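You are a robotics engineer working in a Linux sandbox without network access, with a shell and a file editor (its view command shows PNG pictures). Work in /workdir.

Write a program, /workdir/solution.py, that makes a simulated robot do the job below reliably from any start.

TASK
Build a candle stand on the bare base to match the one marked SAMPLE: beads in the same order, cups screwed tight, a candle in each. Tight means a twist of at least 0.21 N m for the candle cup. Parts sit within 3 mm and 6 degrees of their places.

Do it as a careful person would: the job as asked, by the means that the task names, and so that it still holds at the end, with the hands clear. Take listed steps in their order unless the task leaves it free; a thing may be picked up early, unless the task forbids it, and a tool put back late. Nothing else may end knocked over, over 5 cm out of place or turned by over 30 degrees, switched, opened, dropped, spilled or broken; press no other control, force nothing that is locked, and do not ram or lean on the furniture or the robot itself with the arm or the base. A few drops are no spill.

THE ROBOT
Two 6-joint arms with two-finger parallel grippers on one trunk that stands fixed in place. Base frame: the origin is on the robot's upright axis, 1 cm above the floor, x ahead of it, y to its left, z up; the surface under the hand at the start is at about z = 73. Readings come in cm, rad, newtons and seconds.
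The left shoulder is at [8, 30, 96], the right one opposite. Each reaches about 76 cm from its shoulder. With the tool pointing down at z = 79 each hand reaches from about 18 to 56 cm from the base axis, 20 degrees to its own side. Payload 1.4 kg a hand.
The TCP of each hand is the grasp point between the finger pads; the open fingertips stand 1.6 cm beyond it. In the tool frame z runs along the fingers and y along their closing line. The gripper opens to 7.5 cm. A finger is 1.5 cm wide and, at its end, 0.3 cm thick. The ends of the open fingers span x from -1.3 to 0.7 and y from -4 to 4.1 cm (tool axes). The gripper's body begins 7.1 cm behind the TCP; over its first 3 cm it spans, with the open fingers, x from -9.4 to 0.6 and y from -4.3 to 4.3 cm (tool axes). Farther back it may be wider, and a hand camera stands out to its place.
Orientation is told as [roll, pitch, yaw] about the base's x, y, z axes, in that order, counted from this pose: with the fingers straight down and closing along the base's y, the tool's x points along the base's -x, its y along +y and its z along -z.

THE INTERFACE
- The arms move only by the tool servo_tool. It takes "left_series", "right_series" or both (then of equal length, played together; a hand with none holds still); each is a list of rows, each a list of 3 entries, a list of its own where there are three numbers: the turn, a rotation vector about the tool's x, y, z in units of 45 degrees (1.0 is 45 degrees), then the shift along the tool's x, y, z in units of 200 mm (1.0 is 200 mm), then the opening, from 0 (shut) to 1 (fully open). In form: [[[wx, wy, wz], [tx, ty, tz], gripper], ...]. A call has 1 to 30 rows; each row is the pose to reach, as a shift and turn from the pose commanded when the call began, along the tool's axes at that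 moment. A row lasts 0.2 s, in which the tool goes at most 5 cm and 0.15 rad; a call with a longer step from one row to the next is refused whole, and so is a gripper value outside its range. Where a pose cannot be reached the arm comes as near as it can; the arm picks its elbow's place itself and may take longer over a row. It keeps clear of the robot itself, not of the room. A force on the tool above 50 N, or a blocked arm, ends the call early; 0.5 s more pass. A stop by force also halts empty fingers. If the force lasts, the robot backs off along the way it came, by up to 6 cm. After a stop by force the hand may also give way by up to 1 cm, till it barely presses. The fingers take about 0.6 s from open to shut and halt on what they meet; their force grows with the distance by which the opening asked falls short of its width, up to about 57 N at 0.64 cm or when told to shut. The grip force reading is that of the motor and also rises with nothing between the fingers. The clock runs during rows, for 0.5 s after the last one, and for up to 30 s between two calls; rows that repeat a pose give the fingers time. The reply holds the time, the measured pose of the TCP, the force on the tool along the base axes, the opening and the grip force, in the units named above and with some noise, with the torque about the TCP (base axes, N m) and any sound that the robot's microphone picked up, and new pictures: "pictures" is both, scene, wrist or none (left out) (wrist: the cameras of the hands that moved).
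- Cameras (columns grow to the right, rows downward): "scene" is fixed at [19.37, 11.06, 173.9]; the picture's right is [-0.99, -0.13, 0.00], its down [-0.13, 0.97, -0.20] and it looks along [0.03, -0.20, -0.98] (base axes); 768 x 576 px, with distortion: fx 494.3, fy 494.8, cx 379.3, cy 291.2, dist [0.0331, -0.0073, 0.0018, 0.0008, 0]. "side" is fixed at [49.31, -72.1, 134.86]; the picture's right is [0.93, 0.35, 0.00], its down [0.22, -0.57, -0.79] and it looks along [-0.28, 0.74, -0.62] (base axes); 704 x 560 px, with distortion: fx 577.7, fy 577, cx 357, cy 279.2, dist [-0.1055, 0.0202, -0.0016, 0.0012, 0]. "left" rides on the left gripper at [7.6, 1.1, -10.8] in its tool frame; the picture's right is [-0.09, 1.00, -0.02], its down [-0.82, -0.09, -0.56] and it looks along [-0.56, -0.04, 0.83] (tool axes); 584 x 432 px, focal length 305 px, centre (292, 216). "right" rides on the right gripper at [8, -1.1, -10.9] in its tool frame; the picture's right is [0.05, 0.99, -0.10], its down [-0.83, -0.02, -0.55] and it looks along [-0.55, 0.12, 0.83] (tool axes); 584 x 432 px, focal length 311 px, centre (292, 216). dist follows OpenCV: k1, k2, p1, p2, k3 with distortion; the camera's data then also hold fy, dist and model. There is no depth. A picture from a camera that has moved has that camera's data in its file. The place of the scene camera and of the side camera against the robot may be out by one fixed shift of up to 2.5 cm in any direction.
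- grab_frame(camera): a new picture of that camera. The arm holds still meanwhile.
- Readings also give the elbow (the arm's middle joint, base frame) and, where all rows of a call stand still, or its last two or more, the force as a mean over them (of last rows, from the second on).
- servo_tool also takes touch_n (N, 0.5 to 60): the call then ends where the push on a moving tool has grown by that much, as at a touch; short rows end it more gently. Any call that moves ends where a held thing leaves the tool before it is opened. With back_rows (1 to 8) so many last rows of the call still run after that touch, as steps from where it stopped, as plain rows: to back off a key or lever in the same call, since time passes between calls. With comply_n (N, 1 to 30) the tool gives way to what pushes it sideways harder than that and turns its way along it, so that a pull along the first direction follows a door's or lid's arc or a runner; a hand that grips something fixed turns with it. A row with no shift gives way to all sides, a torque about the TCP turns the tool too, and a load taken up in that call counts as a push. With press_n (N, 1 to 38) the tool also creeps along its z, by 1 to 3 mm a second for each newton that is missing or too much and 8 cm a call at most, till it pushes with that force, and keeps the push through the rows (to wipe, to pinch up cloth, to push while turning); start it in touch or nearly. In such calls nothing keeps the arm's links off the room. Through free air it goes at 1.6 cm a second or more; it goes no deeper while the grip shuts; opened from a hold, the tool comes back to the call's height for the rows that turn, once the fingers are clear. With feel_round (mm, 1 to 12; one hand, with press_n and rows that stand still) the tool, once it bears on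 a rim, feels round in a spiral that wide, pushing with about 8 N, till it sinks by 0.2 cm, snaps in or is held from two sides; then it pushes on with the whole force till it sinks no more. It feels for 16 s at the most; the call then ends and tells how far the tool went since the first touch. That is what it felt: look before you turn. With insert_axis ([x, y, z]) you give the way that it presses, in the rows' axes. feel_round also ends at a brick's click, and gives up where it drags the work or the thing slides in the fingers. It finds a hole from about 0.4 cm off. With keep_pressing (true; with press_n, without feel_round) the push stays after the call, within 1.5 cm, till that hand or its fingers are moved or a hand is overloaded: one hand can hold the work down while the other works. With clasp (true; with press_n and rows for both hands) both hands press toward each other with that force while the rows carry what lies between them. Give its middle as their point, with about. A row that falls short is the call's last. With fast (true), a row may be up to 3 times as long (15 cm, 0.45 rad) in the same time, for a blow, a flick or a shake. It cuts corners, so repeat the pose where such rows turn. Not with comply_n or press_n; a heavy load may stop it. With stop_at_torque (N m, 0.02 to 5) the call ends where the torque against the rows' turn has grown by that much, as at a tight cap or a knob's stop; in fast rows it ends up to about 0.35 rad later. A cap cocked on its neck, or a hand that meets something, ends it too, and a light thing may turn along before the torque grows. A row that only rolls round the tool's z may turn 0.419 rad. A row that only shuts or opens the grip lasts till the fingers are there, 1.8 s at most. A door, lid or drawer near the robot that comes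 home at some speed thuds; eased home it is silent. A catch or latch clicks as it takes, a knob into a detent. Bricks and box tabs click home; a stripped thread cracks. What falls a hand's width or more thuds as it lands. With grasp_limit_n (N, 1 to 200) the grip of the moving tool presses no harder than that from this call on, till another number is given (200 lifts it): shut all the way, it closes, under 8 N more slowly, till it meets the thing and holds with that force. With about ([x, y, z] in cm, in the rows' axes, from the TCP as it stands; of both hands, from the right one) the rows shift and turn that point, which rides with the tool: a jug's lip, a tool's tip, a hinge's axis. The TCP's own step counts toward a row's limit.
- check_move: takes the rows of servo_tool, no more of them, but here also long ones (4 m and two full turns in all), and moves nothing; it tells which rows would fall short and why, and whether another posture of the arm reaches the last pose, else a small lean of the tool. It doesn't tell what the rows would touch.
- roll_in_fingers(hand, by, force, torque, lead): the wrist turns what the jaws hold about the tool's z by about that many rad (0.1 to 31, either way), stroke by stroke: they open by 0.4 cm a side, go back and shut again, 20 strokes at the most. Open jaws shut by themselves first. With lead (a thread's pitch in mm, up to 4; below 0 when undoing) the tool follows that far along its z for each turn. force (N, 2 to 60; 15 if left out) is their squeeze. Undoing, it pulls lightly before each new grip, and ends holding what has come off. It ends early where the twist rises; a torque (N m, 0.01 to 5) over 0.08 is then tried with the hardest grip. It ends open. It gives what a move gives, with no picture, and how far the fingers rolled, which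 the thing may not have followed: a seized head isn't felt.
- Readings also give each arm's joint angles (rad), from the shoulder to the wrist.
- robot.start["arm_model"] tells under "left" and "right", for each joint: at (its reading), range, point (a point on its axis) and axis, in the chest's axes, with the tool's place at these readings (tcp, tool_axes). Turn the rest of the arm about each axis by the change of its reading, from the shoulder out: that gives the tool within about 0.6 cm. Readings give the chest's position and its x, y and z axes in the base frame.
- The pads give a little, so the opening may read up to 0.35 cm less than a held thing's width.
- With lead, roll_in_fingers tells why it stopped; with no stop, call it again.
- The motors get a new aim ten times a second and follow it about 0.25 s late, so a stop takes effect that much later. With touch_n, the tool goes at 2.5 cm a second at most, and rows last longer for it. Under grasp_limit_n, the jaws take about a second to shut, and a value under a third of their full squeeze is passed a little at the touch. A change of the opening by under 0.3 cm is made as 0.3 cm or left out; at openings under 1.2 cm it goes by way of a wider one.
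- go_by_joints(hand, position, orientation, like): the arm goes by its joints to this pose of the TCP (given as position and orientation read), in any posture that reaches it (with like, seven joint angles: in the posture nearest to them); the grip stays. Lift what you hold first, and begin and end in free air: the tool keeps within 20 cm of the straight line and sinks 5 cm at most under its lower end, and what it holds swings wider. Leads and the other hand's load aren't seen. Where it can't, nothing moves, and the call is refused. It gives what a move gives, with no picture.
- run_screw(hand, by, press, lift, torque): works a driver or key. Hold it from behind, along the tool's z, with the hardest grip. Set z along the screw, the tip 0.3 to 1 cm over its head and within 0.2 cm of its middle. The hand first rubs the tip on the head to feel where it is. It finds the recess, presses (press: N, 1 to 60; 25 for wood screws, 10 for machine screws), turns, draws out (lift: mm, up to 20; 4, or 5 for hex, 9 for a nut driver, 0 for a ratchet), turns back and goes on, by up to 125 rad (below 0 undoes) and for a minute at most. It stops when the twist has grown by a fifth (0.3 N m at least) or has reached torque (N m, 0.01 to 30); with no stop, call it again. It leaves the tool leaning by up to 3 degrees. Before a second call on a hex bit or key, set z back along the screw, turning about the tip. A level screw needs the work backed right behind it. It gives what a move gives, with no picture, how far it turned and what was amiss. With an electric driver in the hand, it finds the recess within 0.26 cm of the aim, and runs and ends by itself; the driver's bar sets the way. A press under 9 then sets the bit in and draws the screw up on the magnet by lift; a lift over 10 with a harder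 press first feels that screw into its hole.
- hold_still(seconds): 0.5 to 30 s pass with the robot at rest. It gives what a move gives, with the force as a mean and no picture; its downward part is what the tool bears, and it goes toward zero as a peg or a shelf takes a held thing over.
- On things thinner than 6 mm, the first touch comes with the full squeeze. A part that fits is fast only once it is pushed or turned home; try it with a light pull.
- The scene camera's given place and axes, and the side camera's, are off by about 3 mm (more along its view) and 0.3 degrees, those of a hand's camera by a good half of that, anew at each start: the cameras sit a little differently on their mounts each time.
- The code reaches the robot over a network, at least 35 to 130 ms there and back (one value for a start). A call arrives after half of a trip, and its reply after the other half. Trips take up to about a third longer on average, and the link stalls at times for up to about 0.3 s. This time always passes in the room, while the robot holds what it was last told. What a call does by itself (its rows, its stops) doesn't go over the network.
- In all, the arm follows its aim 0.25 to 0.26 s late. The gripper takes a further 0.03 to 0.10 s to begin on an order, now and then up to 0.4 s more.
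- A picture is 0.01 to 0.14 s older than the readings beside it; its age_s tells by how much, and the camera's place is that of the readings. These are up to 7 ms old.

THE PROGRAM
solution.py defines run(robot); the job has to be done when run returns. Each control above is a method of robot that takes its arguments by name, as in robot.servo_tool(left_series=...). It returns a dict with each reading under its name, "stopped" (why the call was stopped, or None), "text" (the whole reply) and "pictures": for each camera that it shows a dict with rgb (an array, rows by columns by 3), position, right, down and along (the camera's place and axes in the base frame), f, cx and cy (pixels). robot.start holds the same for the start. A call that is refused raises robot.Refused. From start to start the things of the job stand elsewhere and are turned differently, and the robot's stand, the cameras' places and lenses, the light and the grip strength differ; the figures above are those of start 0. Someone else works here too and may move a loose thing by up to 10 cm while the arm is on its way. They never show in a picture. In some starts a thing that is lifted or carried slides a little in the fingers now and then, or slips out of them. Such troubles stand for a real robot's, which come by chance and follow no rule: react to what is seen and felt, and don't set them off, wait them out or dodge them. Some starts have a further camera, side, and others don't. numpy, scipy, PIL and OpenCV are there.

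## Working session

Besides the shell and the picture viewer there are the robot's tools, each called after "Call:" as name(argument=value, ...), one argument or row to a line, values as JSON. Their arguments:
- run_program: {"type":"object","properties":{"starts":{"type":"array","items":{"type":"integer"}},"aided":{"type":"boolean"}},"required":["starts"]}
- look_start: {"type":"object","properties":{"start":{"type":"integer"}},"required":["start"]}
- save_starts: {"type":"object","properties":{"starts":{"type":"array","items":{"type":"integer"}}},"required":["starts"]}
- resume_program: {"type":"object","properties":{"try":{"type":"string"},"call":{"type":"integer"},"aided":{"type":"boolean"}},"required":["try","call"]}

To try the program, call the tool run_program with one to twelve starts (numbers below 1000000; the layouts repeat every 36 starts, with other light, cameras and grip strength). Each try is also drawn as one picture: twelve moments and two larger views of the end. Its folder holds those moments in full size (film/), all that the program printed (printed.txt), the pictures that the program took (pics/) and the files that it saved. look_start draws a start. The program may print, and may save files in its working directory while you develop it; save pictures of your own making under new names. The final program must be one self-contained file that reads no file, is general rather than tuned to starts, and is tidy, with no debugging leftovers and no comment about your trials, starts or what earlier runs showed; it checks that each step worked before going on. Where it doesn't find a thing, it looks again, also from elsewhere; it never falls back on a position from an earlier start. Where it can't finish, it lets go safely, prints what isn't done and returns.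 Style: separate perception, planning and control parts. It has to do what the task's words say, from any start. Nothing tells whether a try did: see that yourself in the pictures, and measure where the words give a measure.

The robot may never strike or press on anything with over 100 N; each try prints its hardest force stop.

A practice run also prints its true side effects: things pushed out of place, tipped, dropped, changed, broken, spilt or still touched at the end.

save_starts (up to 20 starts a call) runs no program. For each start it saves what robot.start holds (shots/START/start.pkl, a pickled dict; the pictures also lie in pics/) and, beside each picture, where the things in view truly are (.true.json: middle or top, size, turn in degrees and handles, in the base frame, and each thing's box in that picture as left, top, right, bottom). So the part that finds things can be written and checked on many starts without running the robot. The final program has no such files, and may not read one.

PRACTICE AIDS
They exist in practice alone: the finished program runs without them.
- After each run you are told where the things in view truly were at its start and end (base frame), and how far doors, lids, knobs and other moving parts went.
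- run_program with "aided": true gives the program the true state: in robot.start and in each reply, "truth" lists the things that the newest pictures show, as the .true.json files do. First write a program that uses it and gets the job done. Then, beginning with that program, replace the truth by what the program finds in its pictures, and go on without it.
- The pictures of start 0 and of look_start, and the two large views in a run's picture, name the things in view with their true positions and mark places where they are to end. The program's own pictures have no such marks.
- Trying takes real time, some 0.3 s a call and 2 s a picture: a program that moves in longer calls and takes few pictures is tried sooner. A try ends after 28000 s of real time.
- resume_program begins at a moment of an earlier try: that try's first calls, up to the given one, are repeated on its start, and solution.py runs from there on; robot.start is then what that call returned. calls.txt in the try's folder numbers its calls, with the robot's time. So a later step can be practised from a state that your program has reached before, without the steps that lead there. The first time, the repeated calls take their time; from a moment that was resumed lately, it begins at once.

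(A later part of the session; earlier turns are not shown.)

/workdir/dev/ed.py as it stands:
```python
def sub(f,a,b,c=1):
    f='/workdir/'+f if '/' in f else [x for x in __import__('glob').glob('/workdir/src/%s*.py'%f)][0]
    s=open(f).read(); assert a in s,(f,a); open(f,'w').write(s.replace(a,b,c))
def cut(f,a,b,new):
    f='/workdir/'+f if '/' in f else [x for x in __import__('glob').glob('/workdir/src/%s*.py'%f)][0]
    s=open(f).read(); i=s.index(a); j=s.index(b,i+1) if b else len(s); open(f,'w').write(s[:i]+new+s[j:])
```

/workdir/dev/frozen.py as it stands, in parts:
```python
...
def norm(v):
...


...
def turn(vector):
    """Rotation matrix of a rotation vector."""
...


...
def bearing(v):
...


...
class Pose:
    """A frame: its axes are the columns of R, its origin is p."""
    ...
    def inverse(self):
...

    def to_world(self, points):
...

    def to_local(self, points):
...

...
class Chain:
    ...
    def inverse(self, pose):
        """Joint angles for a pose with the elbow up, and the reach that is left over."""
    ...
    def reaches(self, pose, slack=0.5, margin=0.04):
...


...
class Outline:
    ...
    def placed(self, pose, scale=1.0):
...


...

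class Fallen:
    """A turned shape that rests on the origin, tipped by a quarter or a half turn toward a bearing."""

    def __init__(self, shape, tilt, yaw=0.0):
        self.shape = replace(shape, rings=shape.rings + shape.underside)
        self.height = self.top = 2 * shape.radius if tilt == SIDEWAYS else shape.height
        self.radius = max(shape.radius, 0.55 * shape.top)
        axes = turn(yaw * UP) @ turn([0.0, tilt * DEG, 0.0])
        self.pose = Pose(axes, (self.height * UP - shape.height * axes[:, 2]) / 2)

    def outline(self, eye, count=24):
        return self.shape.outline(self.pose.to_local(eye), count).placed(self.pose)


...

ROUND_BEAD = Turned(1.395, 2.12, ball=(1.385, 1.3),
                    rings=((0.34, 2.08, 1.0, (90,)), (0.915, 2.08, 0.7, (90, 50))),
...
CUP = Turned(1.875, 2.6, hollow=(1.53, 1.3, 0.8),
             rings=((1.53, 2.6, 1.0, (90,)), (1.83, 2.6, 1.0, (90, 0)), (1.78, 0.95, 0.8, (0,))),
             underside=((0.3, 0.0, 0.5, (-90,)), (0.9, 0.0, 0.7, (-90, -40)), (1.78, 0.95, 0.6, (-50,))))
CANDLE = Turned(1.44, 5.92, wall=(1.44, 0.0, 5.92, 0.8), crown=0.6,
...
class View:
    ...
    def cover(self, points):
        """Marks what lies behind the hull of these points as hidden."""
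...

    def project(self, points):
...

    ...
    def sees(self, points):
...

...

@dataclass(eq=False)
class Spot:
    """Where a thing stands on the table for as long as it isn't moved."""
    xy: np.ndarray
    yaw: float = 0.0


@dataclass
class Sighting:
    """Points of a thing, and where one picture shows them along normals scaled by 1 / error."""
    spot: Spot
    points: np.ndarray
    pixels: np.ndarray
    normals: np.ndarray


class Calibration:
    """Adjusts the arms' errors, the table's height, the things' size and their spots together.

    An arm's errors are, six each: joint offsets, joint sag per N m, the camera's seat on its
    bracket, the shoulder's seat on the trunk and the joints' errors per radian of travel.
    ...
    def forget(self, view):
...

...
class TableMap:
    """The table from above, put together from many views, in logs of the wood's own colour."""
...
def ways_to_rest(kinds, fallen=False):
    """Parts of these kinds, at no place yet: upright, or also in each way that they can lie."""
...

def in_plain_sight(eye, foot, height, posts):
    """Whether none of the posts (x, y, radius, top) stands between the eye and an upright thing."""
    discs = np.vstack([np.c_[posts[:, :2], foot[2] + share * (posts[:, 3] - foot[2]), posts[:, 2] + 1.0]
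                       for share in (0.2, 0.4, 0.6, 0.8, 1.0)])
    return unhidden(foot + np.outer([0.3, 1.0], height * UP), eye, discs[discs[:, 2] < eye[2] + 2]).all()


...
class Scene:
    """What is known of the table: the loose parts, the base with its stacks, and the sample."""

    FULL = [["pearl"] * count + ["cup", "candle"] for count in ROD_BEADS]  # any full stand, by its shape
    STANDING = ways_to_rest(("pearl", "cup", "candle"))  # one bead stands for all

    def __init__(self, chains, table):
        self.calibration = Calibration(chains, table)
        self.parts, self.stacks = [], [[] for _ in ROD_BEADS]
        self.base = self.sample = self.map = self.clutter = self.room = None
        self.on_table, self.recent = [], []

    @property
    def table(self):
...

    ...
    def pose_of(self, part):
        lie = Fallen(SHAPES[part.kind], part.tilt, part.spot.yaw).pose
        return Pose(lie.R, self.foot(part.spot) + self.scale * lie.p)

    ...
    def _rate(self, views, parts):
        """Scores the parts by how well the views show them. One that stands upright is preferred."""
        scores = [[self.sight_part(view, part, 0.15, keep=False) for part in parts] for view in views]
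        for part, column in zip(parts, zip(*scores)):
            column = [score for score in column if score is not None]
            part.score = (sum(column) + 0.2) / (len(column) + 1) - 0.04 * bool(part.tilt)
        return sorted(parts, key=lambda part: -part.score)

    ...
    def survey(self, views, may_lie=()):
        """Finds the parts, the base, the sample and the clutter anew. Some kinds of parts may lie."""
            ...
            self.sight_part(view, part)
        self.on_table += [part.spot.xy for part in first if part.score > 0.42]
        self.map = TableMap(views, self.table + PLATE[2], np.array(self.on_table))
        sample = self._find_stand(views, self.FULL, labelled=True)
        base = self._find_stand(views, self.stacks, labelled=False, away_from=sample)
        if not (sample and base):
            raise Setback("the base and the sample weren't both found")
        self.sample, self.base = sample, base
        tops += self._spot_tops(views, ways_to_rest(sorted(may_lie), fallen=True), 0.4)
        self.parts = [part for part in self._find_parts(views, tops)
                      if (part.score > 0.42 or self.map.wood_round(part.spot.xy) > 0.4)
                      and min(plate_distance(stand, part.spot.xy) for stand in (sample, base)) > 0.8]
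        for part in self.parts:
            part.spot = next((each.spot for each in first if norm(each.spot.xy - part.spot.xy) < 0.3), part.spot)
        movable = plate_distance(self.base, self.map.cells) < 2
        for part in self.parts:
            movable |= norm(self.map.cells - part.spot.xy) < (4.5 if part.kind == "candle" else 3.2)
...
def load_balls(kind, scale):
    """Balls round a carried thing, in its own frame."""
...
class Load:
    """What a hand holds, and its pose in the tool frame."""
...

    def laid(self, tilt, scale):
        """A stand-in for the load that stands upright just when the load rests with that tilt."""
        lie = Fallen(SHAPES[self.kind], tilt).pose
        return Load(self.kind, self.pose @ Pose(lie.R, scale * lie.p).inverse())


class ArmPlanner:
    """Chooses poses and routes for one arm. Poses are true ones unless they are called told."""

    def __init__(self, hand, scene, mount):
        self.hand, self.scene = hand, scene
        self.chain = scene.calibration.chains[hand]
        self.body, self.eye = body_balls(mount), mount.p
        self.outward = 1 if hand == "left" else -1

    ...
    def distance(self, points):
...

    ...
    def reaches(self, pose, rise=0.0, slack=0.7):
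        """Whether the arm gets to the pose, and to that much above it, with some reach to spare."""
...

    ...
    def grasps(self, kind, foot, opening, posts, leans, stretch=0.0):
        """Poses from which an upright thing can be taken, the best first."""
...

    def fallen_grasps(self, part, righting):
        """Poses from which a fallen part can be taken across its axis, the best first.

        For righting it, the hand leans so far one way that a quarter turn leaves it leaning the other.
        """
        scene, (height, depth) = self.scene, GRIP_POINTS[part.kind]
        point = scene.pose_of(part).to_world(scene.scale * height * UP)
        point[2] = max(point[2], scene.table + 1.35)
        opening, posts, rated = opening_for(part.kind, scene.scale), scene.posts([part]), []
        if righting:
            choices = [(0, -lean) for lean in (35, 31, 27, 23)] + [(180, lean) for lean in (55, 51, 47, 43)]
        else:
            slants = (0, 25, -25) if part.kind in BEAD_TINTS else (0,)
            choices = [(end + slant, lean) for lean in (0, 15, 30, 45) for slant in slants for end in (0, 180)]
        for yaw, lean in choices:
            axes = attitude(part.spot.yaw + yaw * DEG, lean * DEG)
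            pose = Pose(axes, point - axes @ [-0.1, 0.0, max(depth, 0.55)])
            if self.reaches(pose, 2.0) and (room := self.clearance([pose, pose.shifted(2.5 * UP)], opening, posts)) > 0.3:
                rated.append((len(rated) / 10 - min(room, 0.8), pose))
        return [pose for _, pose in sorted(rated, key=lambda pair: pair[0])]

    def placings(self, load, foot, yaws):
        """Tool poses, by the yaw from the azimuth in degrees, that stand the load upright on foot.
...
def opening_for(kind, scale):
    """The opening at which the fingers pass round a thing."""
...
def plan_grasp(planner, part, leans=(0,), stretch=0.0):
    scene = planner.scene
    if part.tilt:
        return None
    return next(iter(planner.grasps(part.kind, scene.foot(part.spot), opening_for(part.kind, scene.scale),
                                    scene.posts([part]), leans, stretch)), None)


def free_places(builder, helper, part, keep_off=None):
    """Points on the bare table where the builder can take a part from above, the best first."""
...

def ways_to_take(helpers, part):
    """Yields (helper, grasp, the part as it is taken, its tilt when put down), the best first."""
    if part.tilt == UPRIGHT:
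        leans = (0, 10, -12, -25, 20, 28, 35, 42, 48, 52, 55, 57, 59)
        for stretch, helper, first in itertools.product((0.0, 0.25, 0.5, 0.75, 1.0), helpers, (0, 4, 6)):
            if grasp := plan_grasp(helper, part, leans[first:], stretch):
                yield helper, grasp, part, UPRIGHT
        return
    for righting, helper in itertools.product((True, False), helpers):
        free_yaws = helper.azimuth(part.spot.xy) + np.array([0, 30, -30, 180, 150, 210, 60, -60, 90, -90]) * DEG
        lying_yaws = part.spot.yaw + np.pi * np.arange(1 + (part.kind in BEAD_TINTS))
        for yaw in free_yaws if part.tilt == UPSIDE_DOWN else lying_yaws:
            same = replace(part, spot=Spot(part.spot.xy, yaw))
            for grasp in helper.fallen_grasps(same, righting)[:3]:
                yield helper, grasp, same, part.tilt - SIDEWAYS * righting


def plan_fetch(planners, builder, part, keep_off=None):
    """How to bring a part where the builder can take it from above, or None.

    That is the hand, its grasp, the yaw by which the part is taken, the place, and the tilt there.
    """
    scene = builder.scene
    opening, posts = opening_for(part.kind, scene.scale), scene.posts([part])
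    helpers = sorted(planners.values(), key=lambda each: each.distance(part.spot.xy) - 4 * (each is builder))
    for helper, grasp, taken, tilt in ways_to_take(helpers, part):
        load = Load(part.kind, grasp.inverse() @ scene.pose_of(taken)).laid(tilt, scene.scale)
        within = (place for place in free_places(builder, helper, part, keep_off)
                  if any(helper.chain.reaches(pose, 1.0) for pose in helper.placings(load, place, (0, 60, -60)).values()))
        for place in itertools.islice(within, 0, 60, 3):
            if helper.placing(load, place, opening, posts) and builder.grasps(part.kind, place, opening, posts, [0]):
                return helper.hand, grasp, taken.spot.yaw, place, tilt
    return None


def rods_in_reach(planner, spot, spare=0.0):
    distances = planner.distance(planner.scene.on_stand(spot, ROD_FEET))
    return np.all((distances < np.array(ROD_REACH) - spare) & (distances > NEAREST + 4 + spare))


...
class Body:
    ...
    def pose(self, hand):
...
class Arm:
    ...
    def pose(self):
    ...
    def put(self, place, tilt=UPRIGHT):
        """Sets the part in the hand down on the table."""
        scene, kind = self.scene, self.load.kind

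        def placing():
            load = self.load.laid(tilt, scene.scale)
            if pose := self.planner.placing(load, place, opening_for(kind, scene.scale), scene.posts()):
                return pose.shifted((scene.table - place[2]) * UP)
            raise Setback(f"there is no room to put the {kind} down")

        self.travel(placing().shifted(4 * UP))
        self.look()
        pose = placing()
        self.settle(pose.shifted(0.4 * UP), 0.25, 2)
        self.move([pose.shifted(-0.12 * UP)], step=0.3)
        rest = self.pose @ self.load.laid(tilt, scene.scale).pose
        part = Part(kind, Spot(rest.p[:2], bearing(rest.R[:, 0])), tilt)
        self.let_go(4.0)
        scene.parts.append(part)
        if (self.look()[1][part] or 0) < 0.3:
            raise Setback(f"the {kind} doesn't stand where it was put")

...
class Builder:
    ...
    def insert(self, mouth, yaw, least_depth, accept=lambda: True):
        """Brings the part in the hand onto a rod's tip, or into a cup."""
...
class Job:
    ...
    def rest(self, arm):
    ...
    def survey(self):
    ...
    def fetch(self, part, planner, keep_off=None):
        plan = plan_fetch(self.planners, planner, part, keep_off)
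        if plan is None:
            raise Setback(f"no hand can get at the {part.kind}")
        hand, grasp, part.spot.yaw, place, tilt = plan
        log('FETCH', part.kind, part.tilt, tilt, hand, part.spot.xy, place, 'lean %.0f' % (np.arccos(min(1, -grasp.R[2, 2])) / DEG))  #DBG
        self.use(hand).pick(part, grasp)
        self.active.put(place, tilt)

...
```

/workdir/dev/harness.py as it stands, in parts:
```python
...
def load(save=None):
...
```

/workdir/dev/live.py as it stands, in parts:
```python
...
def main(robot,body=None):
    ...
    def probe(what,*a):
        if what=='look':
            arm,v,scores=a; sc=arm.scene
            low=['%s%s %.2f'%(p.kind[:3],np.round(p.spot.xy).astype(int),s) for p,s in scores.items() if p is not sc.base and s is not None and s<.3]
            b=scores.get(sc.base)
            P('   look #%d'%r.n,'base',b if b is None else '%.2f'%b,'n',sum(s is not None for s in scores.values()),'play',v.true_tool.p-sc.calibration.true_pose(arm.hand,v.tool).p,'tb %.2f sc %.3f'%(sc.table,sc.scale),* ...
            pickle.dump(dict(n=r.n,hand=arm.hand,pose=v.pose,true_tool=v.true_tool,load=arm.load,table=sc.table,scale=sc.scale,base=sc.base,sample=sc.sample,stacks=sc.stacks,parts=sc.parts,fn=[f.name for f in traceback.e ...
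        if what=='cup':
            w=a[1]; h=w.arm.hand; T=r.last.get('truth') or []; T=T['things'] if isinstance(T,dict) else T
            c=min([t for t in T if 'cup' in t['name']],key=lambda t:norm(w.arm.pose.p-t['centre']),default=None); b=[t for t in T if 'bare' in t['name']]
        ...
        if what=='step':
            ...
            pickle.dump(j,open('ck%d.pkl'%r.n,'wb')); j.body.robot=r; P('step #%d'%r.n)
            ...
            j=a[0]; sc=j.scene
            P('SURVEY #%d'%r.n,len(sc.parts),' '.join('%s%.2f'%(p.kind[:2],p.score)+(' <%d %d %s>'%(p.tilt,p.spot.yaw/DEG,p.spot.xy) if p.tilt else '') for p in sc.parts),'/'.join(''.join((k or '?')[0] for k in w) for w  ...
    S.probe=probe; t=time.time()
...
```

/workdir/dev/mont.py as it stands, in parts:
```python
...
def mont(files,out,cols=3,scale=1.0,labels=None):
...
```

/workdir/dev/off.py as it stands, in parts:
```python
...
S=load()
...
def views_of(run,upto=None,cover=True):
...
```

View /workdir/runs/022_start4/film.png

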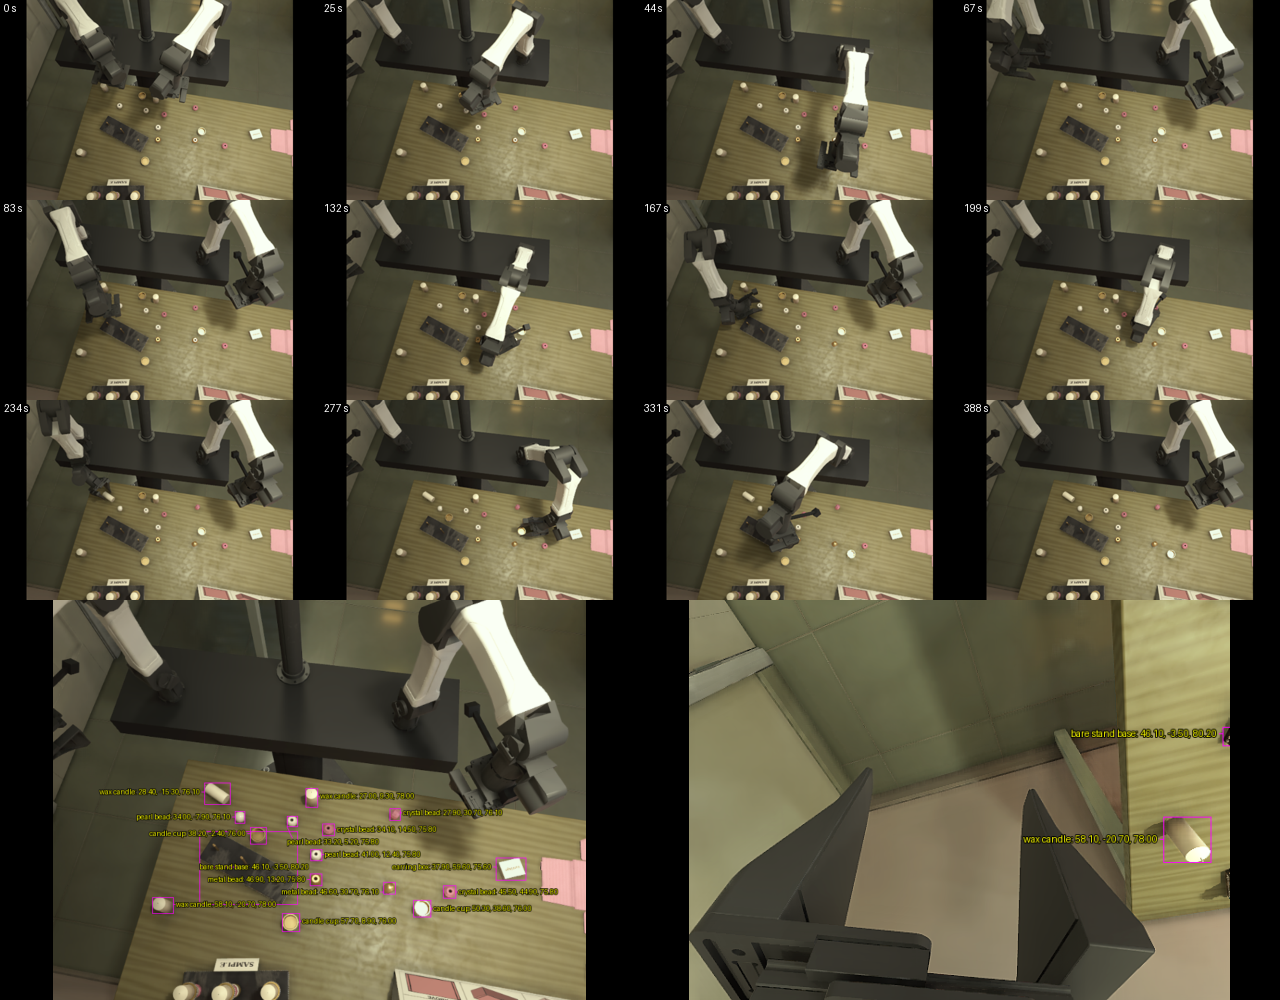

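```bash
cd /workdir && cat > dev/t50.py <<'E'
import sys; sys.path.insert(0,'/workdir/dev')
from off import *
def things(t): return t['things'] if isinstance(t,dict) else t
for run in sorted(glob.glob('runs/022_*')):
    b,V,L=views_of(run); V=V[-30:]
    T={}
    for v in V:
        for t in things(v.truth or []): T[(t['name'],tuple(np.round(t['centre'])))]=t
    print(run)
    for t in T.values():
        if t.get('tilt',0)>3 or 'cup' in t['name']: print('  ',{k:v for k,v in t.items() if k not in('box',)})
E
python3 dev/t50.py
```

```text
runs/022_start16
   {'name': 'pearl bead', 'centre': [40.8, 4.3, 74.9], 'size': [2.7, 2.7, 2.0], 'yaw': 69.0, 'tilt': 90, 'foot_top_z': [73.3, 76.6]}
   {'name': 'wax candle', 'centre': [46.4, -27.5, 75.0], 'size': [2.8, 2.8, 6.3], 'yaw': 93.0, 'tilt': 90, 'foot_top_z': [73.5, 76.6]}
   {'name': 'candle cup', 'centre': [64.0, -13.1, 74.9], 'size': [3.6, 3.6, 2.5], 'yaw': 159.0, 'tilt': 0, 'foot_top_z': [73.6, 76.1]}
   {'name': 'candle cup', 'centre': [67.9, -25.7, 74.9], 'size': [3.6, 3.6, 2.5], 'yaw': -173.0, 'tilt': 0, 'foot_top_z': [73.6, 76.1]}
   {'name': 'candle cup', 'centre': [19.9, 49.4, 96.4], 'size': [3.6, 3.6, 2.5], 'yaw': 132.0, 'tilt': 22, 'foot_top_z': [94.4, 98.3]}
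   {'name': 'candle cup', 'centre': [29.0, 50.7, 96.5], 'size': [3.6, 3.6, 2.5], 'yaw': -132.0, 'tilt': 26, 'foot_top_z': [94.5, 98.4]}
   {'name': 'candle cup', 'centre': [26.5, 26.8, 96.6], 'size': [3.6, 3.6, 2.5], 'yaw': -94.0, 'tilt': 21, 'foot_top_z': [94.7, 98.5]}
   {'name': 'earring box', 'centre': [39.8, 38.1, 76.7], 'size': [6.0, 4.7, 1.6], 'yaw': -113.0, 'tilt': 90, 'foot_top_z': [73.6, 79.7]}
   {'name': 'candle cup', 'centre': [34.3, 13.7, 96.3], 'size': [3.6, 3.6, 2.5], 'yaw': -143.0, 'tilt': 21, 'foot_top_z': [94.4, 98.2]}
   {'name': 'candle cup', 'centre': [23.7, 10.6, 96.4], 'size': [3.6, 3.6, 2.5], 'yaw': 145.0, 'tilt': 21, 'foot_top_z': [94.5, 98.3]}
   {'name': 'candle cup', 'centre': [28.9, 22.4, 96.3], 'size': [3.6, 3.6, 2.5], 'yaw': 139.0, 'tilt': 21, 'foot_top_z': [94.3, 98.2]}
   {'name': 'candle cup', 'centre': [31.1, 36.4, 96.2], 'size': [3.6, 3.6, 2.5], 'yaw': -170.0, 'tilt': 21, 'foot_top_z': [94.3, 98.2]}
   {'name': 'candle cup', 'centre': [39.1, 22.2, 96.3], 'size': [3.6, 3.6, 2.5], 'yaw': 168.0, 'tilt': 26, 'foot_top_z': [94.3, 98.3]}
   {'name': 'candle cup', 'centre': [33.5, 3.6, 96.5], 'size': [3.6, 3.6, 2.5], 'yaw': 133.0, 'tilt': 31, 'foot_top_z': [94.4, 98.6]}
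   {'name': 'candle cup', 'centre': [43.4, 10.6, 96.5], 'size': [3.6, 3.6, 2.5], 'yaw': 160.0, 'tilt': 38, 'foot_top_z': [94.4, 98.7]}
   {'name': 'candle cup', 'centre': [52.2, 9.8, 99.5], 'size': [3.6, 3.6, 2.5], 'yaw': 98.0, 'tilt': 43, 'foot_top_z': [96.9, 102.1]}
   {'name': 'candle cup', 'centre': [56.2, 32.5, 98.9], 'size': [3.6, 3.6, 2.5], 'yaw': 178.0, 'tilt': 44, 'foot_top_z': [96.6, 101.2]}
   {'name': 'candle cup', 'centre': [45.6, 50.3, 95.9], 'size': [3.6, 3.6, 2.5], 'yaw': -168.0, 'tilt': 35, 'foot_top_z': [93.7, 98.2]}
   {'name': 'candle cup', 'centre': [40.5, 41.5, 96.1], 'size': [3.6, 3.6, 2.5], 'yaw': -176.0, 'tilt': 27, 'foot_top_z': [94.0, 98.2]}
   {'name': 'candle cup', 'centre': [37.6, 34.6, 96.1], 'size': [3.6, 3.6, 2.5], 'yaw': 116.0, 'tilt': 21, 'foot_top_z': [94.1, 98.0]}
   {'name': 'candle cup', 'centre': [26.8, 42.5, 97.2], 'size': [3.6, 3.6, 2.5], 'yaw': -165.0, 'tilt': 21, 'foot_top_z': [95.3, 99.1]}
runs/022_start17
   {'name': 'wax candle', 'centre': [28.7, -5.6, 74.7], 'size': [2.8, 2.8, 6.3], 'yaw': -28.0, 'tilt': 90, 'foot_top_z': [73.1, 76.4]}
   {'name': 'pearl bead', 'centre': [50.8, 29.5, 74.7], 'size': [2.7, 2.7, 2.0], 'yaw': 60.0, 'tilt': 90, 'foot_top_z': [73.0, 76.3]}
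   {'name': 'crystal bead', 'centre': [33.5, 29.1, 74.7], 'size': [2.7, 2.7, 2.0], 'yaw': 28.0, 'tilt': 90, 'foot_top_z': [73.0, 76.3]}
   {'name': 'metal bead', 'centre': [36.0, -11.8, 74.7], 'size': [2.7, 2.7, 2.0], 'yaw': -28.0, 'tilt': 90, 'foot_top_z': [73.1, 76.3]}
   {'name': 'candle cup', 'centre': [61.6, 9.7, 74.6], 'size': [3.6, 3.6, 2.5], 'yaw': -9.0, 'tilt': 0, 'foot_top_z': [73.4, 75.9]}
   {'name': 'candle cup', 'centre': [47.9, -6.9, 74.6], 'size': [3.6, 3.6, 2.5], 'yaw': 146.0, 'tilt': 0, 'foot_top_z': [73.4, 75.9]}
   {'name': 'candle cup', 'centre': [50.3, 40.8, 74.6], 'size': [3.6, 3.6, 2.5], 'yaw': 116.0, 'tilt': 0, 'foot_top_z': [73.4, 75.9]}
runs/022_start18
   {'name': 'crystal bead', 'centre': [37.9, 36.2, 76.3], 'size': [2.7, 2.7, 2.1], 'yaw': -109.0, 'tilt': 90, 'foot_top_z': [74.4, 78.2]}
   {'name': 'wax candle', 'centre': [33.7, -9.1, 76.3], 'size': [2.8, 2.8, 6.4], 'yaw': -54.0, 'tilt': 90, 'foot_top_z': [74.6, 78.1]}
   {'name': 'metal bead', 'centre': [47.4, 30.7, 76.2], 'size': [2.7, 2.7, 2.1], 'yaw': 90.0, 'tilt': 90, 'foot_top_z': [74.6, 77.9]}
   {'name': 'candle cup', 'centre': [47.8, 22.0, 76.2], 'size': [3.7, 3.7, 2.5], 'yaw': -20.0, 'tilt': 0, 'foot_top_z': [74.9, 77.5]}
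   {'name': 'candle cup', 'centre': [40.5, 2.0, 76.2], 'size': [3.7, 3.7, 2.5], 'yaw': -8.0, 'tilt': 0, 'foot_top_z': [74.9, 77.5]}
   {'name': 'candle cup', 'centre': [65.5, 29.0, 76.2], 'size': [3.7, 3.7, 2.5], 'yaw': 142.0, 'tilt': 0, 'foot_top_z': [74.9, 77.5]}
runs/022_start4
   {'name': 'crystal bead', 'centre': [27.9, 30.7, 76.1], 'size': [2.8, 2.8, 2.1], 'yaw': 151.0, 'tilt': 90, 'foot_top_z': [74.4, 77.8]}
   {'name': 'wax candle', 'centre': [28.4, -15.3, 76.1], 'size': [2.9, 2.9, 6.6], 'yaw': 153.0, 'tilt': 90, 'foot_top_z': [74.4, 77.8]}
   {'name': 'metal bead', 'centre': [46.6, 30.7, 76.1], 'size': [2.8, 2.8, 2.1], 'yaw': 121.0, 'tilt': 90, 'foot_top_z': [74.1, 78.1]}
   {'name': 'pearl bead', 'centre': [34.0, -7.9, 76.1], 'size': [2.8, 2.8, 2.1], 'yaw': -171.0, 'tilt': 90, 'foot_top_z': [74.2, 78.0]}
   {'name': 'candle cup', 'centre': [38.2, -2.4, 76.0], 'size': [3.8, 3.8, 2.6], 'yaw': 60.0, 'tilt': 0, 'foot_top_z': [74.7, 77.3]}
   {'name': 'candle cup', 'centre': [57.7, 8.9, 76.0], 'size': [3.8, 3.8, 2.6], 'yaw': -69.0, 'tilt': 0, 'foot_top_z': [74.7, 77.3]}
   {'name': 'candle cup', 'centre': [50.3, 38.6, 76.0], 'size': [3.8, 3.8, 2.6], 'yaw': 108.0, 'tilt': 0, 'foot_top_z': [74.7, 77.3]}
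```

```bash
cd /workdir && grep -n -A14 "LAY cup" runs/022_start17/out.txt | grep "look #" | cut -c1-60; python3 dev/pm.py 022_start17 67 168; 
```

```text
70-   look #136 base None n 7 play [ 0.01  0.07 -0.01] tb 73
73-   look #138 base None n 5 play [ 0.   -0.04 -0.02] tb 73
75-   look #140 base None n 4 play [ 0.01 -0.07 -0.03] tb 73
77-   look #143 base None n 0 play [ 0.02 -0.09 -0.04] tb 73
80-   look #145 base None n 1 play [ 0.04 -0.02  0.04] tb 73
82-   look #150 base None n 2 play [0.01 0.08 0.04] tb 73.44
86-   look #153 base 0.74 n 5 play [ 0.04 -0.03  0.01] tb 73
89-   look #155 base 0.85 n 3 play [-0.07 -0.2  -0.08] tb 73
92-   look #158 base 0.78 n 3 play [-0.04 -0.18 -0.06] tb 73
94-   look #161 base None n 0 play [-0.06 -0.14 -0.08] tb 73
97-   look #163 base 0.68 n 1 play [ 0.06 -0.01  0.02] tb 73
```

View /workdir/view/a.png

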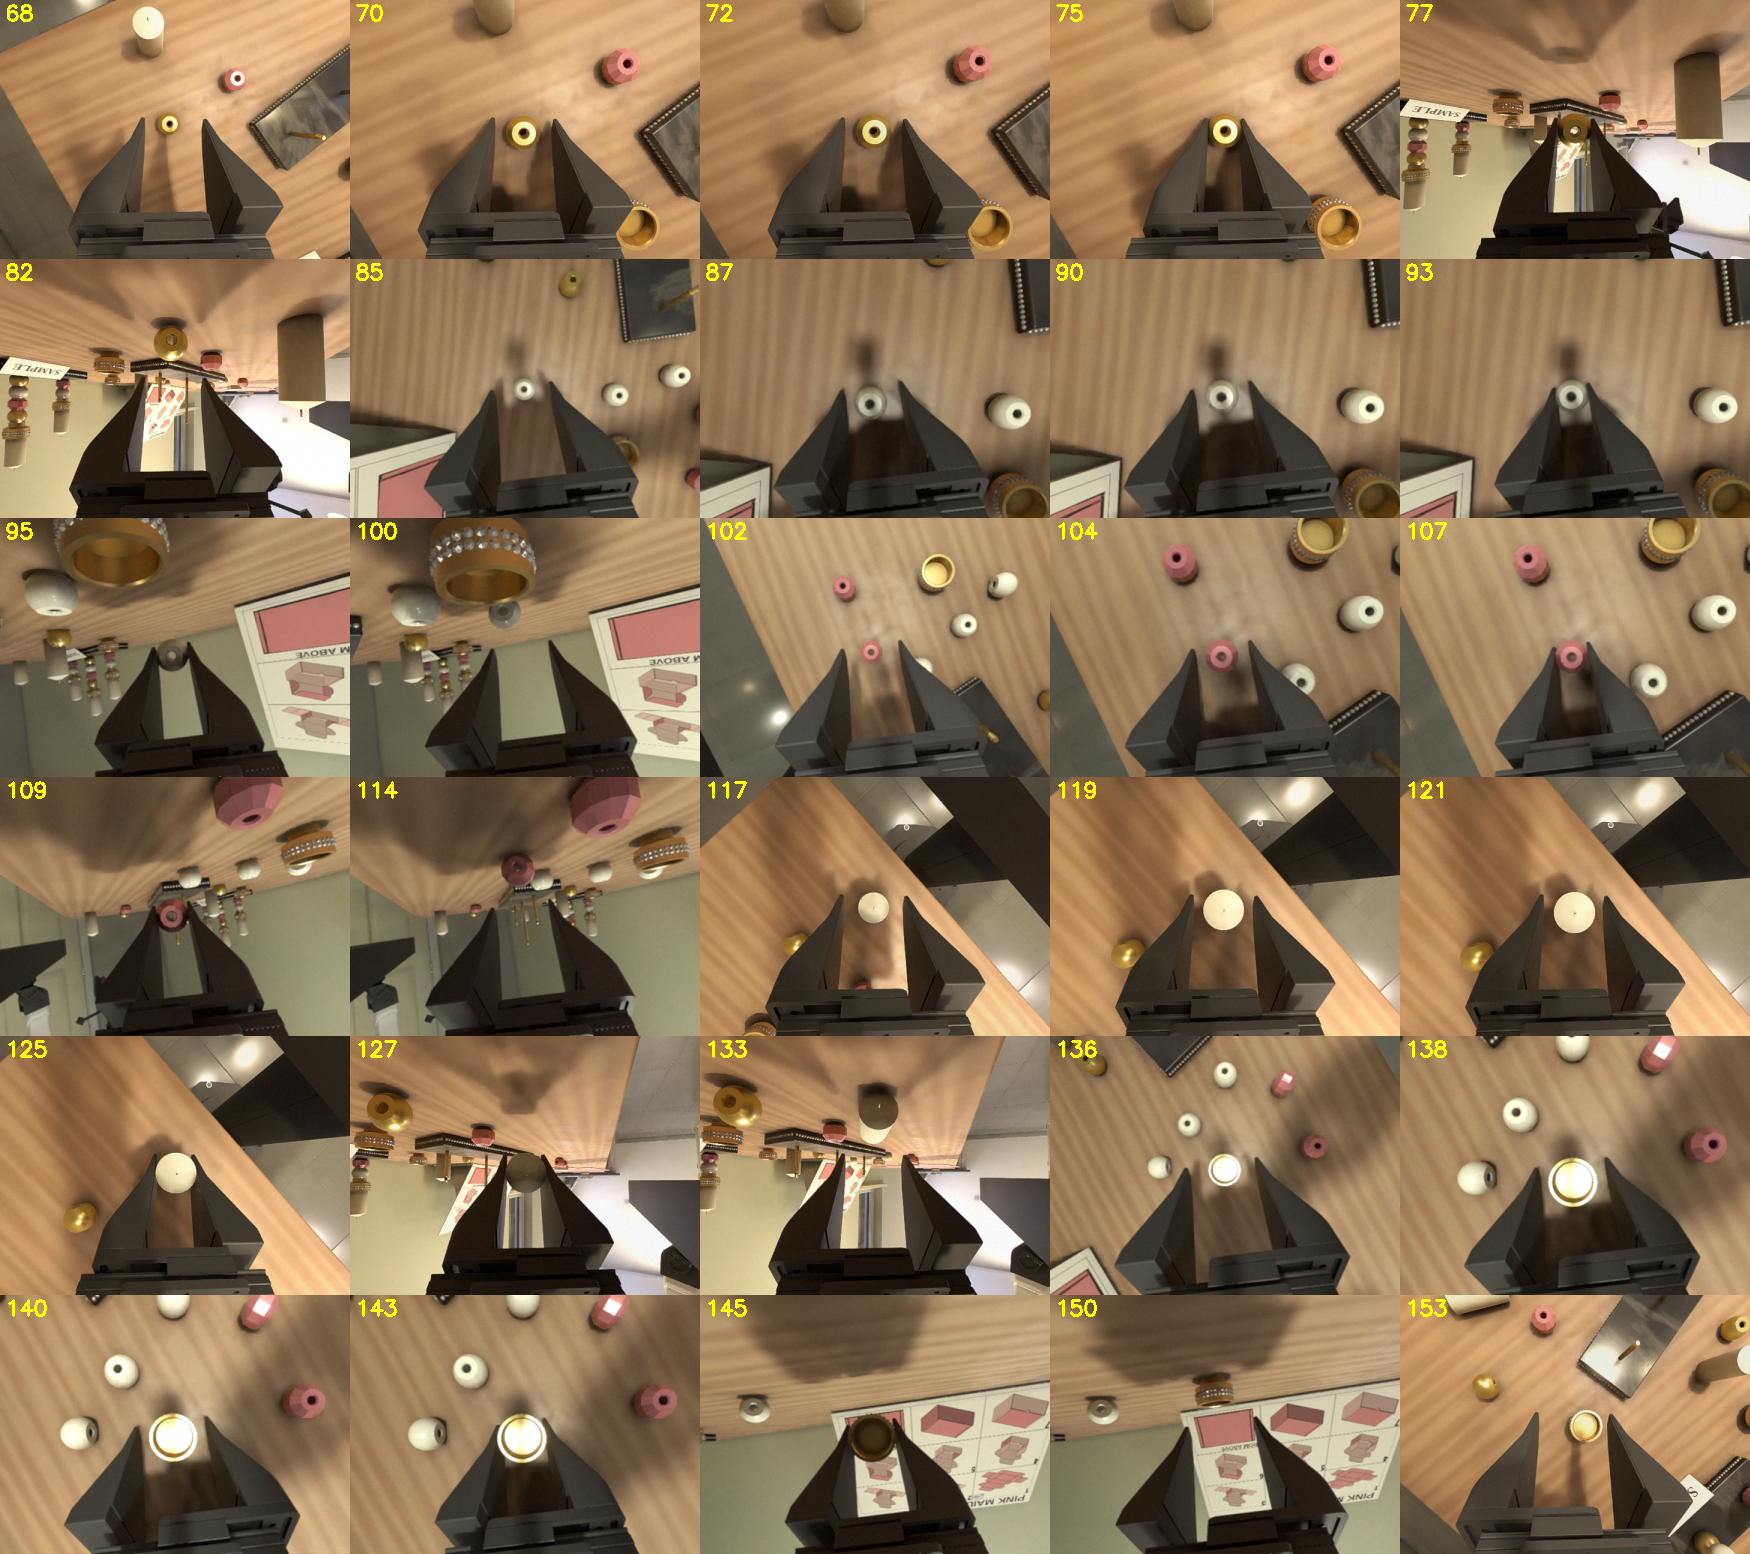

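```bash
cd /workdir && cat > /tmp/e.py <<'E'
import sys; sys.path.insert(0,'/workdir/dev')
from ed import *
cut('b_','class Fallen:','ROUND_BEAD = ','''class Lying:
    """A turned shape that lies on its side over the origin, with its top toward a bearing."""

    def __init__(self, shape, yaw):
        self.shape = replace(shape, rings=shape.rings + shape.underside)
        self.height = self.top = 2 * shape.radius
        self.radius = max(shape.radius, 0.55 * shape.top)
        axes = turn(yaw * UP) @ turn([0.0, np.pi / 2, 0.0])
        self.pose = Pose(axes, (self.height * UP - shape.height * axes[:, 2]) / 2)

    def outline(self, eye, count=24):
        return self.shape.outline(self.pose.to_local(eye), count).placed(self.pose)


''')
sub('b_',''', (1.78, 0.95, 0.8, (0,))),
             underside=((0.3, 0.0, 0.5, (-90,)), (0.9, 0.0, 0.7, (-90, -40)), (1.78, 0.95, 0.6, (-50,))))''',''', (1.78, 0.95, 0.8, (0,))))''')
cut('d2','@dataclass(eq=False)\nclass Part:','def in_plain_sight','''@dataclass(eq=False)
class Part:
    """A loose part on the table. One that lies on its side points toward its spot's yaw."""
    kind: str
    spot: Spot
    lying: bool = False
    score: float = 1.0

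    @property
    def shape(self):
        return Lying(SHAPES[self.kind], self.spot.yaw) if self.lying else SHAPES[self.kind]


def ways_to_lie(kinds):
    """Parts of these kinds, at no place yet, lying in each direction. A cup rolls upright by itself."""
    return [Part(kind, Spot(None, yaw * DEG), True) for kind in sorted(set(kinds) - {"cup"})
            for yaw in range(0, 180 if kind in BEAD_TINTS else 360, 10)]


''')
sub('d2','''ways_to_rest(("pearl", "cup", "candle"))  # one''','''[Part(kind, Spot(None)) for kind in ("pearl", "cup", "candle")]  # one''')
sub('d2','''        lie = Fallen(SHAPES[part.kind], part.tilt, part.spot.yaw).pose
''','''        lie = part.shape.pose if part.lying else Pose(np.eye(3), np.zeros(3))
''')
sub('d2','0.04 * bool(part.tilt)','0.04 * part.lying')
sub('d2','ways_to_rest(sorted(may_lie), fallen=True)','ways_to_lie(may_lie)')
E
python3 /tmp/e.py; cat > dev/t51.py <<'E'
import sys; sys.path.insert(0,'/workdir/dev')
from off import *
def things(t): return t['things'] if isinstance(t,dict) else t
def last_survey(run,n=None):
    b,V,L=views_of(run)
    n=n or [int(l.split()[1][1:]) for l in open(run+'/out.txt') if l.startswith('SURVEY')][-1]
    V=[v for v in V if v.n<=n][-30:]
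    j=pickle.load(open(run+'/ck%d.pkl'%n,'rb')); sc=j.scene
    T={}
    for v in V:
        for t in things(v.truth or []):
            if t['centre'][2]<82: T[(t['name'],tuple(np.round(t['centre'])))]=t
    for v in list(sc.calibration.sightings): sc.calibration.forget(v)
    for v in V:
        sc.calibration.aim(v); a=j.arms[v.hand]
        if a.load: v.cover((v.true_tool@a.load.pose).to_world(1.06*load_balls(a.load.kind,sc.scale)[:,:3]))
    return j,V,list(T.values())
if __name__=='__main__':
  S.log=lambda *a:None
  for run in sys.argv[1:]:
    j,V,T=last_survey(run); sc=j.scene; t=time.time()
    sc.survey(V,{'pearl','candle'}); print(run,'%.0f s'%(time.time()-t))
    for p in sc.parts:
        t=min(T,key=lambda t:norm(p.spot.xy-t['centre'][:2]))
        if p.lying or t['tilt']>3 or p.score<.42: print('  ',p.kind,p.lying,'%.2f'%p.score,p.spot.xy,round(p.spot.yaw/DEG),'|',t['name'],t['centre'],t['tilt'],t['yaw'])
    print('   n',len(sc.parts),[(t['name'],t['centre']) for t in T if t['tilt']>3 and min(norm(p.spot.xy-t['centre'][:2]) for p in sc.parts)>2])
E
(python3 dev/t51.py runs/022_start4 runs/022_start16 > /tmp/a.txt 2>&1 &) ; python3 dev/t51.py runs/022_start17 runs/022_start18; sleep 20; cat /tmp/a.txt; grep SURVEY runs/020_start154/out.txt | cut -c1-150
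```

```text
Traceback (most recent call last):
  File "/workdir/dev/t51.py", line 2, in <module>
    from off import *
  File "/workdir/dev/off.py", line 3, in <module>
    S=load()
  File "/workdir/dev/harness.py", line 12, in load
    for f in sorted(glob.glob('/workdir/src/*.py')): exec(compile(open(f).read(),f,'exec'),m.__dict__)
                                                     ~~~~^^^^^^^^^^^^^^^^^^^^^^^^^^^^^^^^^^^^^^^^^^^^^
  File "/workdir/src/g_arm.py", line 1, in <module>
    class Arm:
  File "/workdir/src/g_arm.py", line 177, in Arm
    def put(self, place, tilt=UPRIGHT):
                              ^^^^^^^
NameError: name 'UPRIGHT' is not defined
SURVEY #66 14 ca0.72 ca0.72 ca0.68 pe0.65 me0.60 pe0.58 cr0.58 pe0.56 cr0.56 cu0.56 cu0.56 me0.55 cr0.54 cu0.49 cpcc/mpcmcc/cpcc tb 73.80 sc 1.013
SURVEY #263 10 ca0.70 ca0.69 ca0.68 me0.63 cu0.59 cr0.58 pe0.57 cu0.57 me0.55 cu0.50 cpcc/mpcmcc/cpcc tb 73.98 sc 1.011
SURVEY #344 10 ca0.71 ca0.69 ca0.68 pe0.59 cr0.58 me0.58 cu0.56 cu0.55 cu0.49 me0.35 cpcc/mpcmcc/cpcc tb 73.99 sc 1.010Traceback (most recent call last):
  File "/workdir/dev/t51.py", line 2, in <module>
    from off import *
  File "/workdir/dev/off.py", line 3, in <module>
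    S=load()
  File "/workdir/dev/harness.py", line 12, in load
    for f in sorted(glob.glob('/workdir/src/*.py')): exec(compile(open(f).read(),f,'exec'),m.__dict__)
                                                     ~~~~^^^^^^^^^^^^^^^^^^^^^^^^^^^^^^^^^^^^^^^^^^^^^
  File "/workdir/src/g_arm.py", line 1, in <module>
    class Arm:
    ...<230 lines>...
                raise Setback("the base doesn't stand where it was put")
  File "/workdir/src/g_arm.py", line 177, in Arm
    def put(self, place, tilt=UPRIGHT):
                              ^^^^^^^
NameError: name 'UPRIGHT' is not defined
```

```bash
cd /workdir && cat > /tmp/e.py <<'E'
import sys; sys.path.insert(0,'/workdir/dev')
from ed import *
cut('e_','    def laid(self','class ArmPlanner','''    def laid(self, scale):
        """A stand-in for the load that stands upright just when the load lies on its side."""
        lie = Lying(SHAPES[self.kind], 0.0).pose
        return Load(self.kind, self.pose @ Pose(lie.R, scale * lie.p).inverse())


''')
sub('e_','def fallen_grasps','def lying_grasps')
sub('e_','which a fallen part can','which a lying part can')
sub('e_','    if part.tilt:\n','    if part.lying:\n')
cut('e_','def ways_to_take','def rods_in_reach','''def ways_to_take(helpers, part):
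    """Yields (helper, grasp, the part as it is taken, whether it is to be laid down), the best first."""
    if not part.lying:
        leans = (0, 10, -12, -25, 20, 28, 35, 42, 48, 52, 55, 57, 59)
        for stretch, helper, first in itertools.product((0.0, 0.25, 0.5, 0.75, 1.0), helpers, (0, 4, 6)):
            if grasp := plan_grasp(helper, part, leans[first:], stretch):
                yield helper, grasp, part, False
        return
    ends = (0.0, np.pi) if part.kind in BEAD_TINTS else (0.0,)
    for righting, helper, end in itertools.product((True, False), helpers, ends):
        same = replace(part, spot=Spot(part.spot.xy, part.spot.yaw + end))
        for grasp in helper.lying_grasps(same, righting)[:3]:
            yield helper, grasp, same, not righting


def plan_fetch(planners, builder, part, keep_off=None):
    """How to bring a part where the builder can take it from above, or None.

    That is the hand, its grasp, the yaw by which the part is taken, the place, and whether it is to lie there.
    """
    scene = builder.scene
    opening, posts = opening_for(part.kind, scene.scale), scene.posts([part])
    helpers = sorted(planners.values(), key=lambda each: each.distance(part.spot.xy) - 4 * (each is builder))
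    for helper, grasp, taken, lying in ways_to_take(helpers, part):
        load = Load(part.kind, grasp.inverse() @ scene.pose_of(taken))
        load = load.laid(scene.scale) if lying else load
        within = (place for place in free_places(builder, helper, part, keep_off)
                  if any(helper.chain.reaches(pose, 1.0) for pose in helper.placings(load, place, (0, 60, -60)).values()))
        for place in itertools.islice(within, 0, 60, 3):
            if helper.placing(load, place, opening, posts) and builder.grasps(part.kind, place, opening, posts, [0]):
                return helper.hand, grasp, taken.spot.yaw, place, lying
    return None


''')
sub('g_','def put(self, place, tilt=UPRIGHT):','def put(self, place, lying=False):')
sub('g_','''        def placing():
            load = self.load.laid(tilt, scene.scale)
            if pose := self.planner.placing(load, place,''','''        def load():
            return self.load.laid(scene.scale) if lying else self.load

        def placing():
            if pose := self.planner.placing(load(), place,''')
sub('g_','self.load.laid(tilt, scene.scale).pose','load().pose')
sub('g_','bearing(rest.R[:, 0])), tilt)','bearing(rest.R[:, 0])), lying)')
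sub('h_','place, tilt = plan','place, lying = plan')
sub('h_','part.tilt, tilt,','part.lying, lying,')
sub('h_','put(place, tilt)','put(place, lying)')
sub('dev/live.py',"(' <%d %d %s>'%(p.tilt,p.spot.yaw/DEG,p.spot.xy) if p.tilt else '')","(' <%d %s>'%(p.spot.yaw/DEG,p.spot.xy) if p.lying else '')")
E
python3 /tmp/e.py; grep -n "tilt" src/*.py | grep -v c_pic
(python3 dev/t51.py runs/022_start4 runs/022_start16 > /tmp/a.txt 2>&1 &) ; python3 dev/t51.py runs/022_start17 runs/022_start18; sleep 20; cat /tmp/a.txt
```

```text
runs/022_start17 283 s
   candle True 0.50 [28.75 -5.56] 240 | wax candle [28.7, -5.6, 74.7] 90 -28.0
   metal True 0.40 [ 36.1  -11.79] 0 | metal bead [36.0, -11.8, 74.7] 90 -28.0
   pearl True 0.38 [21.38 65.16] 0 | earring box [39.7, 59.3, 74.3] 0 -116.0
   pearl True 0.36 [21.56 69.7 ] 0 | earring box [39.7, 59.3, 74.3] 0 -116.0
   crystal True 0.35 [33.32 29.15] 0 | crystal bead [33.5, 29.1, 74.7] 90 28.0
   pearl True 0.34 [51.01 29.28] 0 | pearl bead [50.8, 29.5, 74.7] 90 60.0
   pearl True 0.32 [40.33 57.73] 150 | earring box [39.7, 59.3, 74.3] 0 -116.0
   pearl True 0.32 [21.13 55.68] 0 | earring box [39.7, 59.3, 74.3] 0 -116.0
   pearl True 0.31 [41.72 60.49] 150 | earring box [39.7, 59.3, 74.3] 0 -116.0
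   pearl True 0.30 [20.88 47.24] 0 | crystal bead [34.2, 37.1, 74.4] 0 -169.0
   candle True 0.29 [66.4  50.01] 270 | candle cup [50.3, 40.8, 74.6] 0 116.0
   candle True 0.29 [66.   35.74] 270 | pearl bead [50.8, 29.5, 74.7] 90 60.0
   pearl True 0.29 [20.97 52.77] 0 | earring box [39.7, 59.3, 74.3] 0 -116.0
   candle True 0.29 [ 61.07 -14.09] 90 | wax candle [56.9, -21.2, 76.5] 0 172.0
   n 24 []
runs/022_start18 248 s
   metal True 0.42 [47.76 31.13] 0 | metal bead [47.4, 30.7, 76.2] 90 90.0
   pearl True 0.39 [23.48 63.97] 0 | earring box [42.7, 55.4, 75.8] 0 -65.0
   candle True 0.38 [34.35 -8.64] 220 | wax candle [33.7, -9.1, 76.3] 90 -54.0
   crystal True 0.37 [72.81 51.03] 110 | candle cup [65.5, 29.0, 76.2] 0 142.0
   pearl True 0.37 [70.89 46.18] 110 | candle cup [65.5, 29.0, 76.2] 0 142.0
   crystal True 0.33 [55.38 73.17] 150 | earring box [42.7, 55.4, 75.8] 0 -65.0
   candle True 0.33 [71.46 11.77] 90 | wax candle [60.7, 11.0, 78.1] 0 50.0
   crystal True 0.31 [25.69 57.52] 0 | earring box [42.7, 55.4, 75.8] 0 -65.0
   pearl True 0.30 [26.1  50.68] 10 | earring box [42.7, 55.4, 75.8] 0 -65.0
   crystal True 0.30 [37.9  35.73] 170 | crystal bead [37.9, 36.2, 76.3] 90 -109.0
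   pearl True 0.30 [25.92 54.76] 10 | earring box [42.7, 55.4, 75.8] 0 -65.0
   pearl True 0.30 [77.16 48.47] 110 | candle cup [65.5, 29.0, 76.2] 0 142.0
   crystal True 0.30 [ 29.69 -23.05] 0 | wax candle [33.7, -9.1, 76.3] 90 -54.0
   pearl True 0.29 [25.59 61.08] 10 | earring box [42.7, 55.4, 75.8] 0 -65.0
   pearl True 0.29 [24.42 42.17] 0 | crystal bead [37.9, 36.2, 76.3] 90 -109.0
   crystal True 0.29 [ 29.78 -26.51] 0 | wax candle [33.7, -9.1, 76.3] 90 -54.0
   n 27 []
runs/022_start4 253 s
   pearl True 0.58 [34.44 -7.98] 100 | pearl bead [34.0, -7.9, 76.1] 90 -171.0
   candle True 0.53 [ 28.98 -15.05] 240 | wax candle [28.4, -15.3, 76.1] 90 153.0
   crystal True 0.47 [28.58 30.81] 0 | crystal bead [27.9, 30.7, 76.1] 90 151.0
   metal True 0.46 [47.4  30.57] 0 | metal bead [46.6, 30.7, 76.1] 90 121.0
   pearl True 0.38 [21.77 55.29] 0 | earring box [37.9, 59.6, 75.6] 0 -69.0
   pearl True 0.38 [22.37 65.44] 0 | earring box [37.9, 59.6, 75.6] 0 -69.0
   pearl True 0.37 [22.03 59.97] 0 | earring box [37.9, 59.6, 75.6] 0 -69.0
   pearl True 0.36 [21.62 52.14] 0 | earring box [37.9, 59.6, 75.6] 0 -69.0
   candle True 0.29 [66.08 36.02] 270 | candle cup [50.3, 38.6, 76.0] 0 108.0
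   n 19 []
runs/022_start16 253 s
   candle True 0.51 [ 46.83 -27.86] 0 | wax candle [46.4, -27.5, 75.0] 90 93.0
Traceback (most recent call last):
  File "/workdir/dev/t51.py", line 25, in <module>
    if p.lying or t['tilt']>3 or p.score<.42: print('  ',p.kind,p.lying,'%.2f'%p.score,p.spot.xy,round(p.spot.yaw/DEG),'|',t['name'],t['centre'],t['tilt'],t['yaw'])
                                                                                                                                                 ~^^^^^^^^
KeyError: 'tilt'
```

```bash
cd /workdir && cat > dev/t52.py <<'E'
import sys; sys.path.insert(0,'/workdir/dev')
from t51 import *
rows=[]; maps=[]
for run in ['runs/022_start4','runs/022_start17','runs/022_start18','runs/022_start16']:
    j,V,T=last_survey(run); sc=j.scene
    m=TableMap(V,sc.table+1.6,np.array(sc.on_table)); maps.append((255*np.dstack([m.white,1-m.wood,1-m.wood])).astype(np.uint8))
    for t in T:
        if t.get('tilt',0)>80 and 'bead' in t['name']:
            c=np.r_[t['centre'][:2],sc.table+1.35]
            vs=sorted([v for v in V if v.sees(c)],key=lambda v:norm(v.pose.p-c))[:9]
            for v in (vs*3)[:9]:
                p=v.project(c); im=cv2.getRectSubPix(bgr(v,.9),(56,56),tuple(map(float,p))); rows.append(cv2.resize(im,None,fx=3,fy=3,interpolation=cv2.INTER_CUBIC))
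mont(rows,'view/a.png',9,1); mont(maps,'view/b.png',2,2)
E
python3 dev/t52.py
```

```text
(no output)
```

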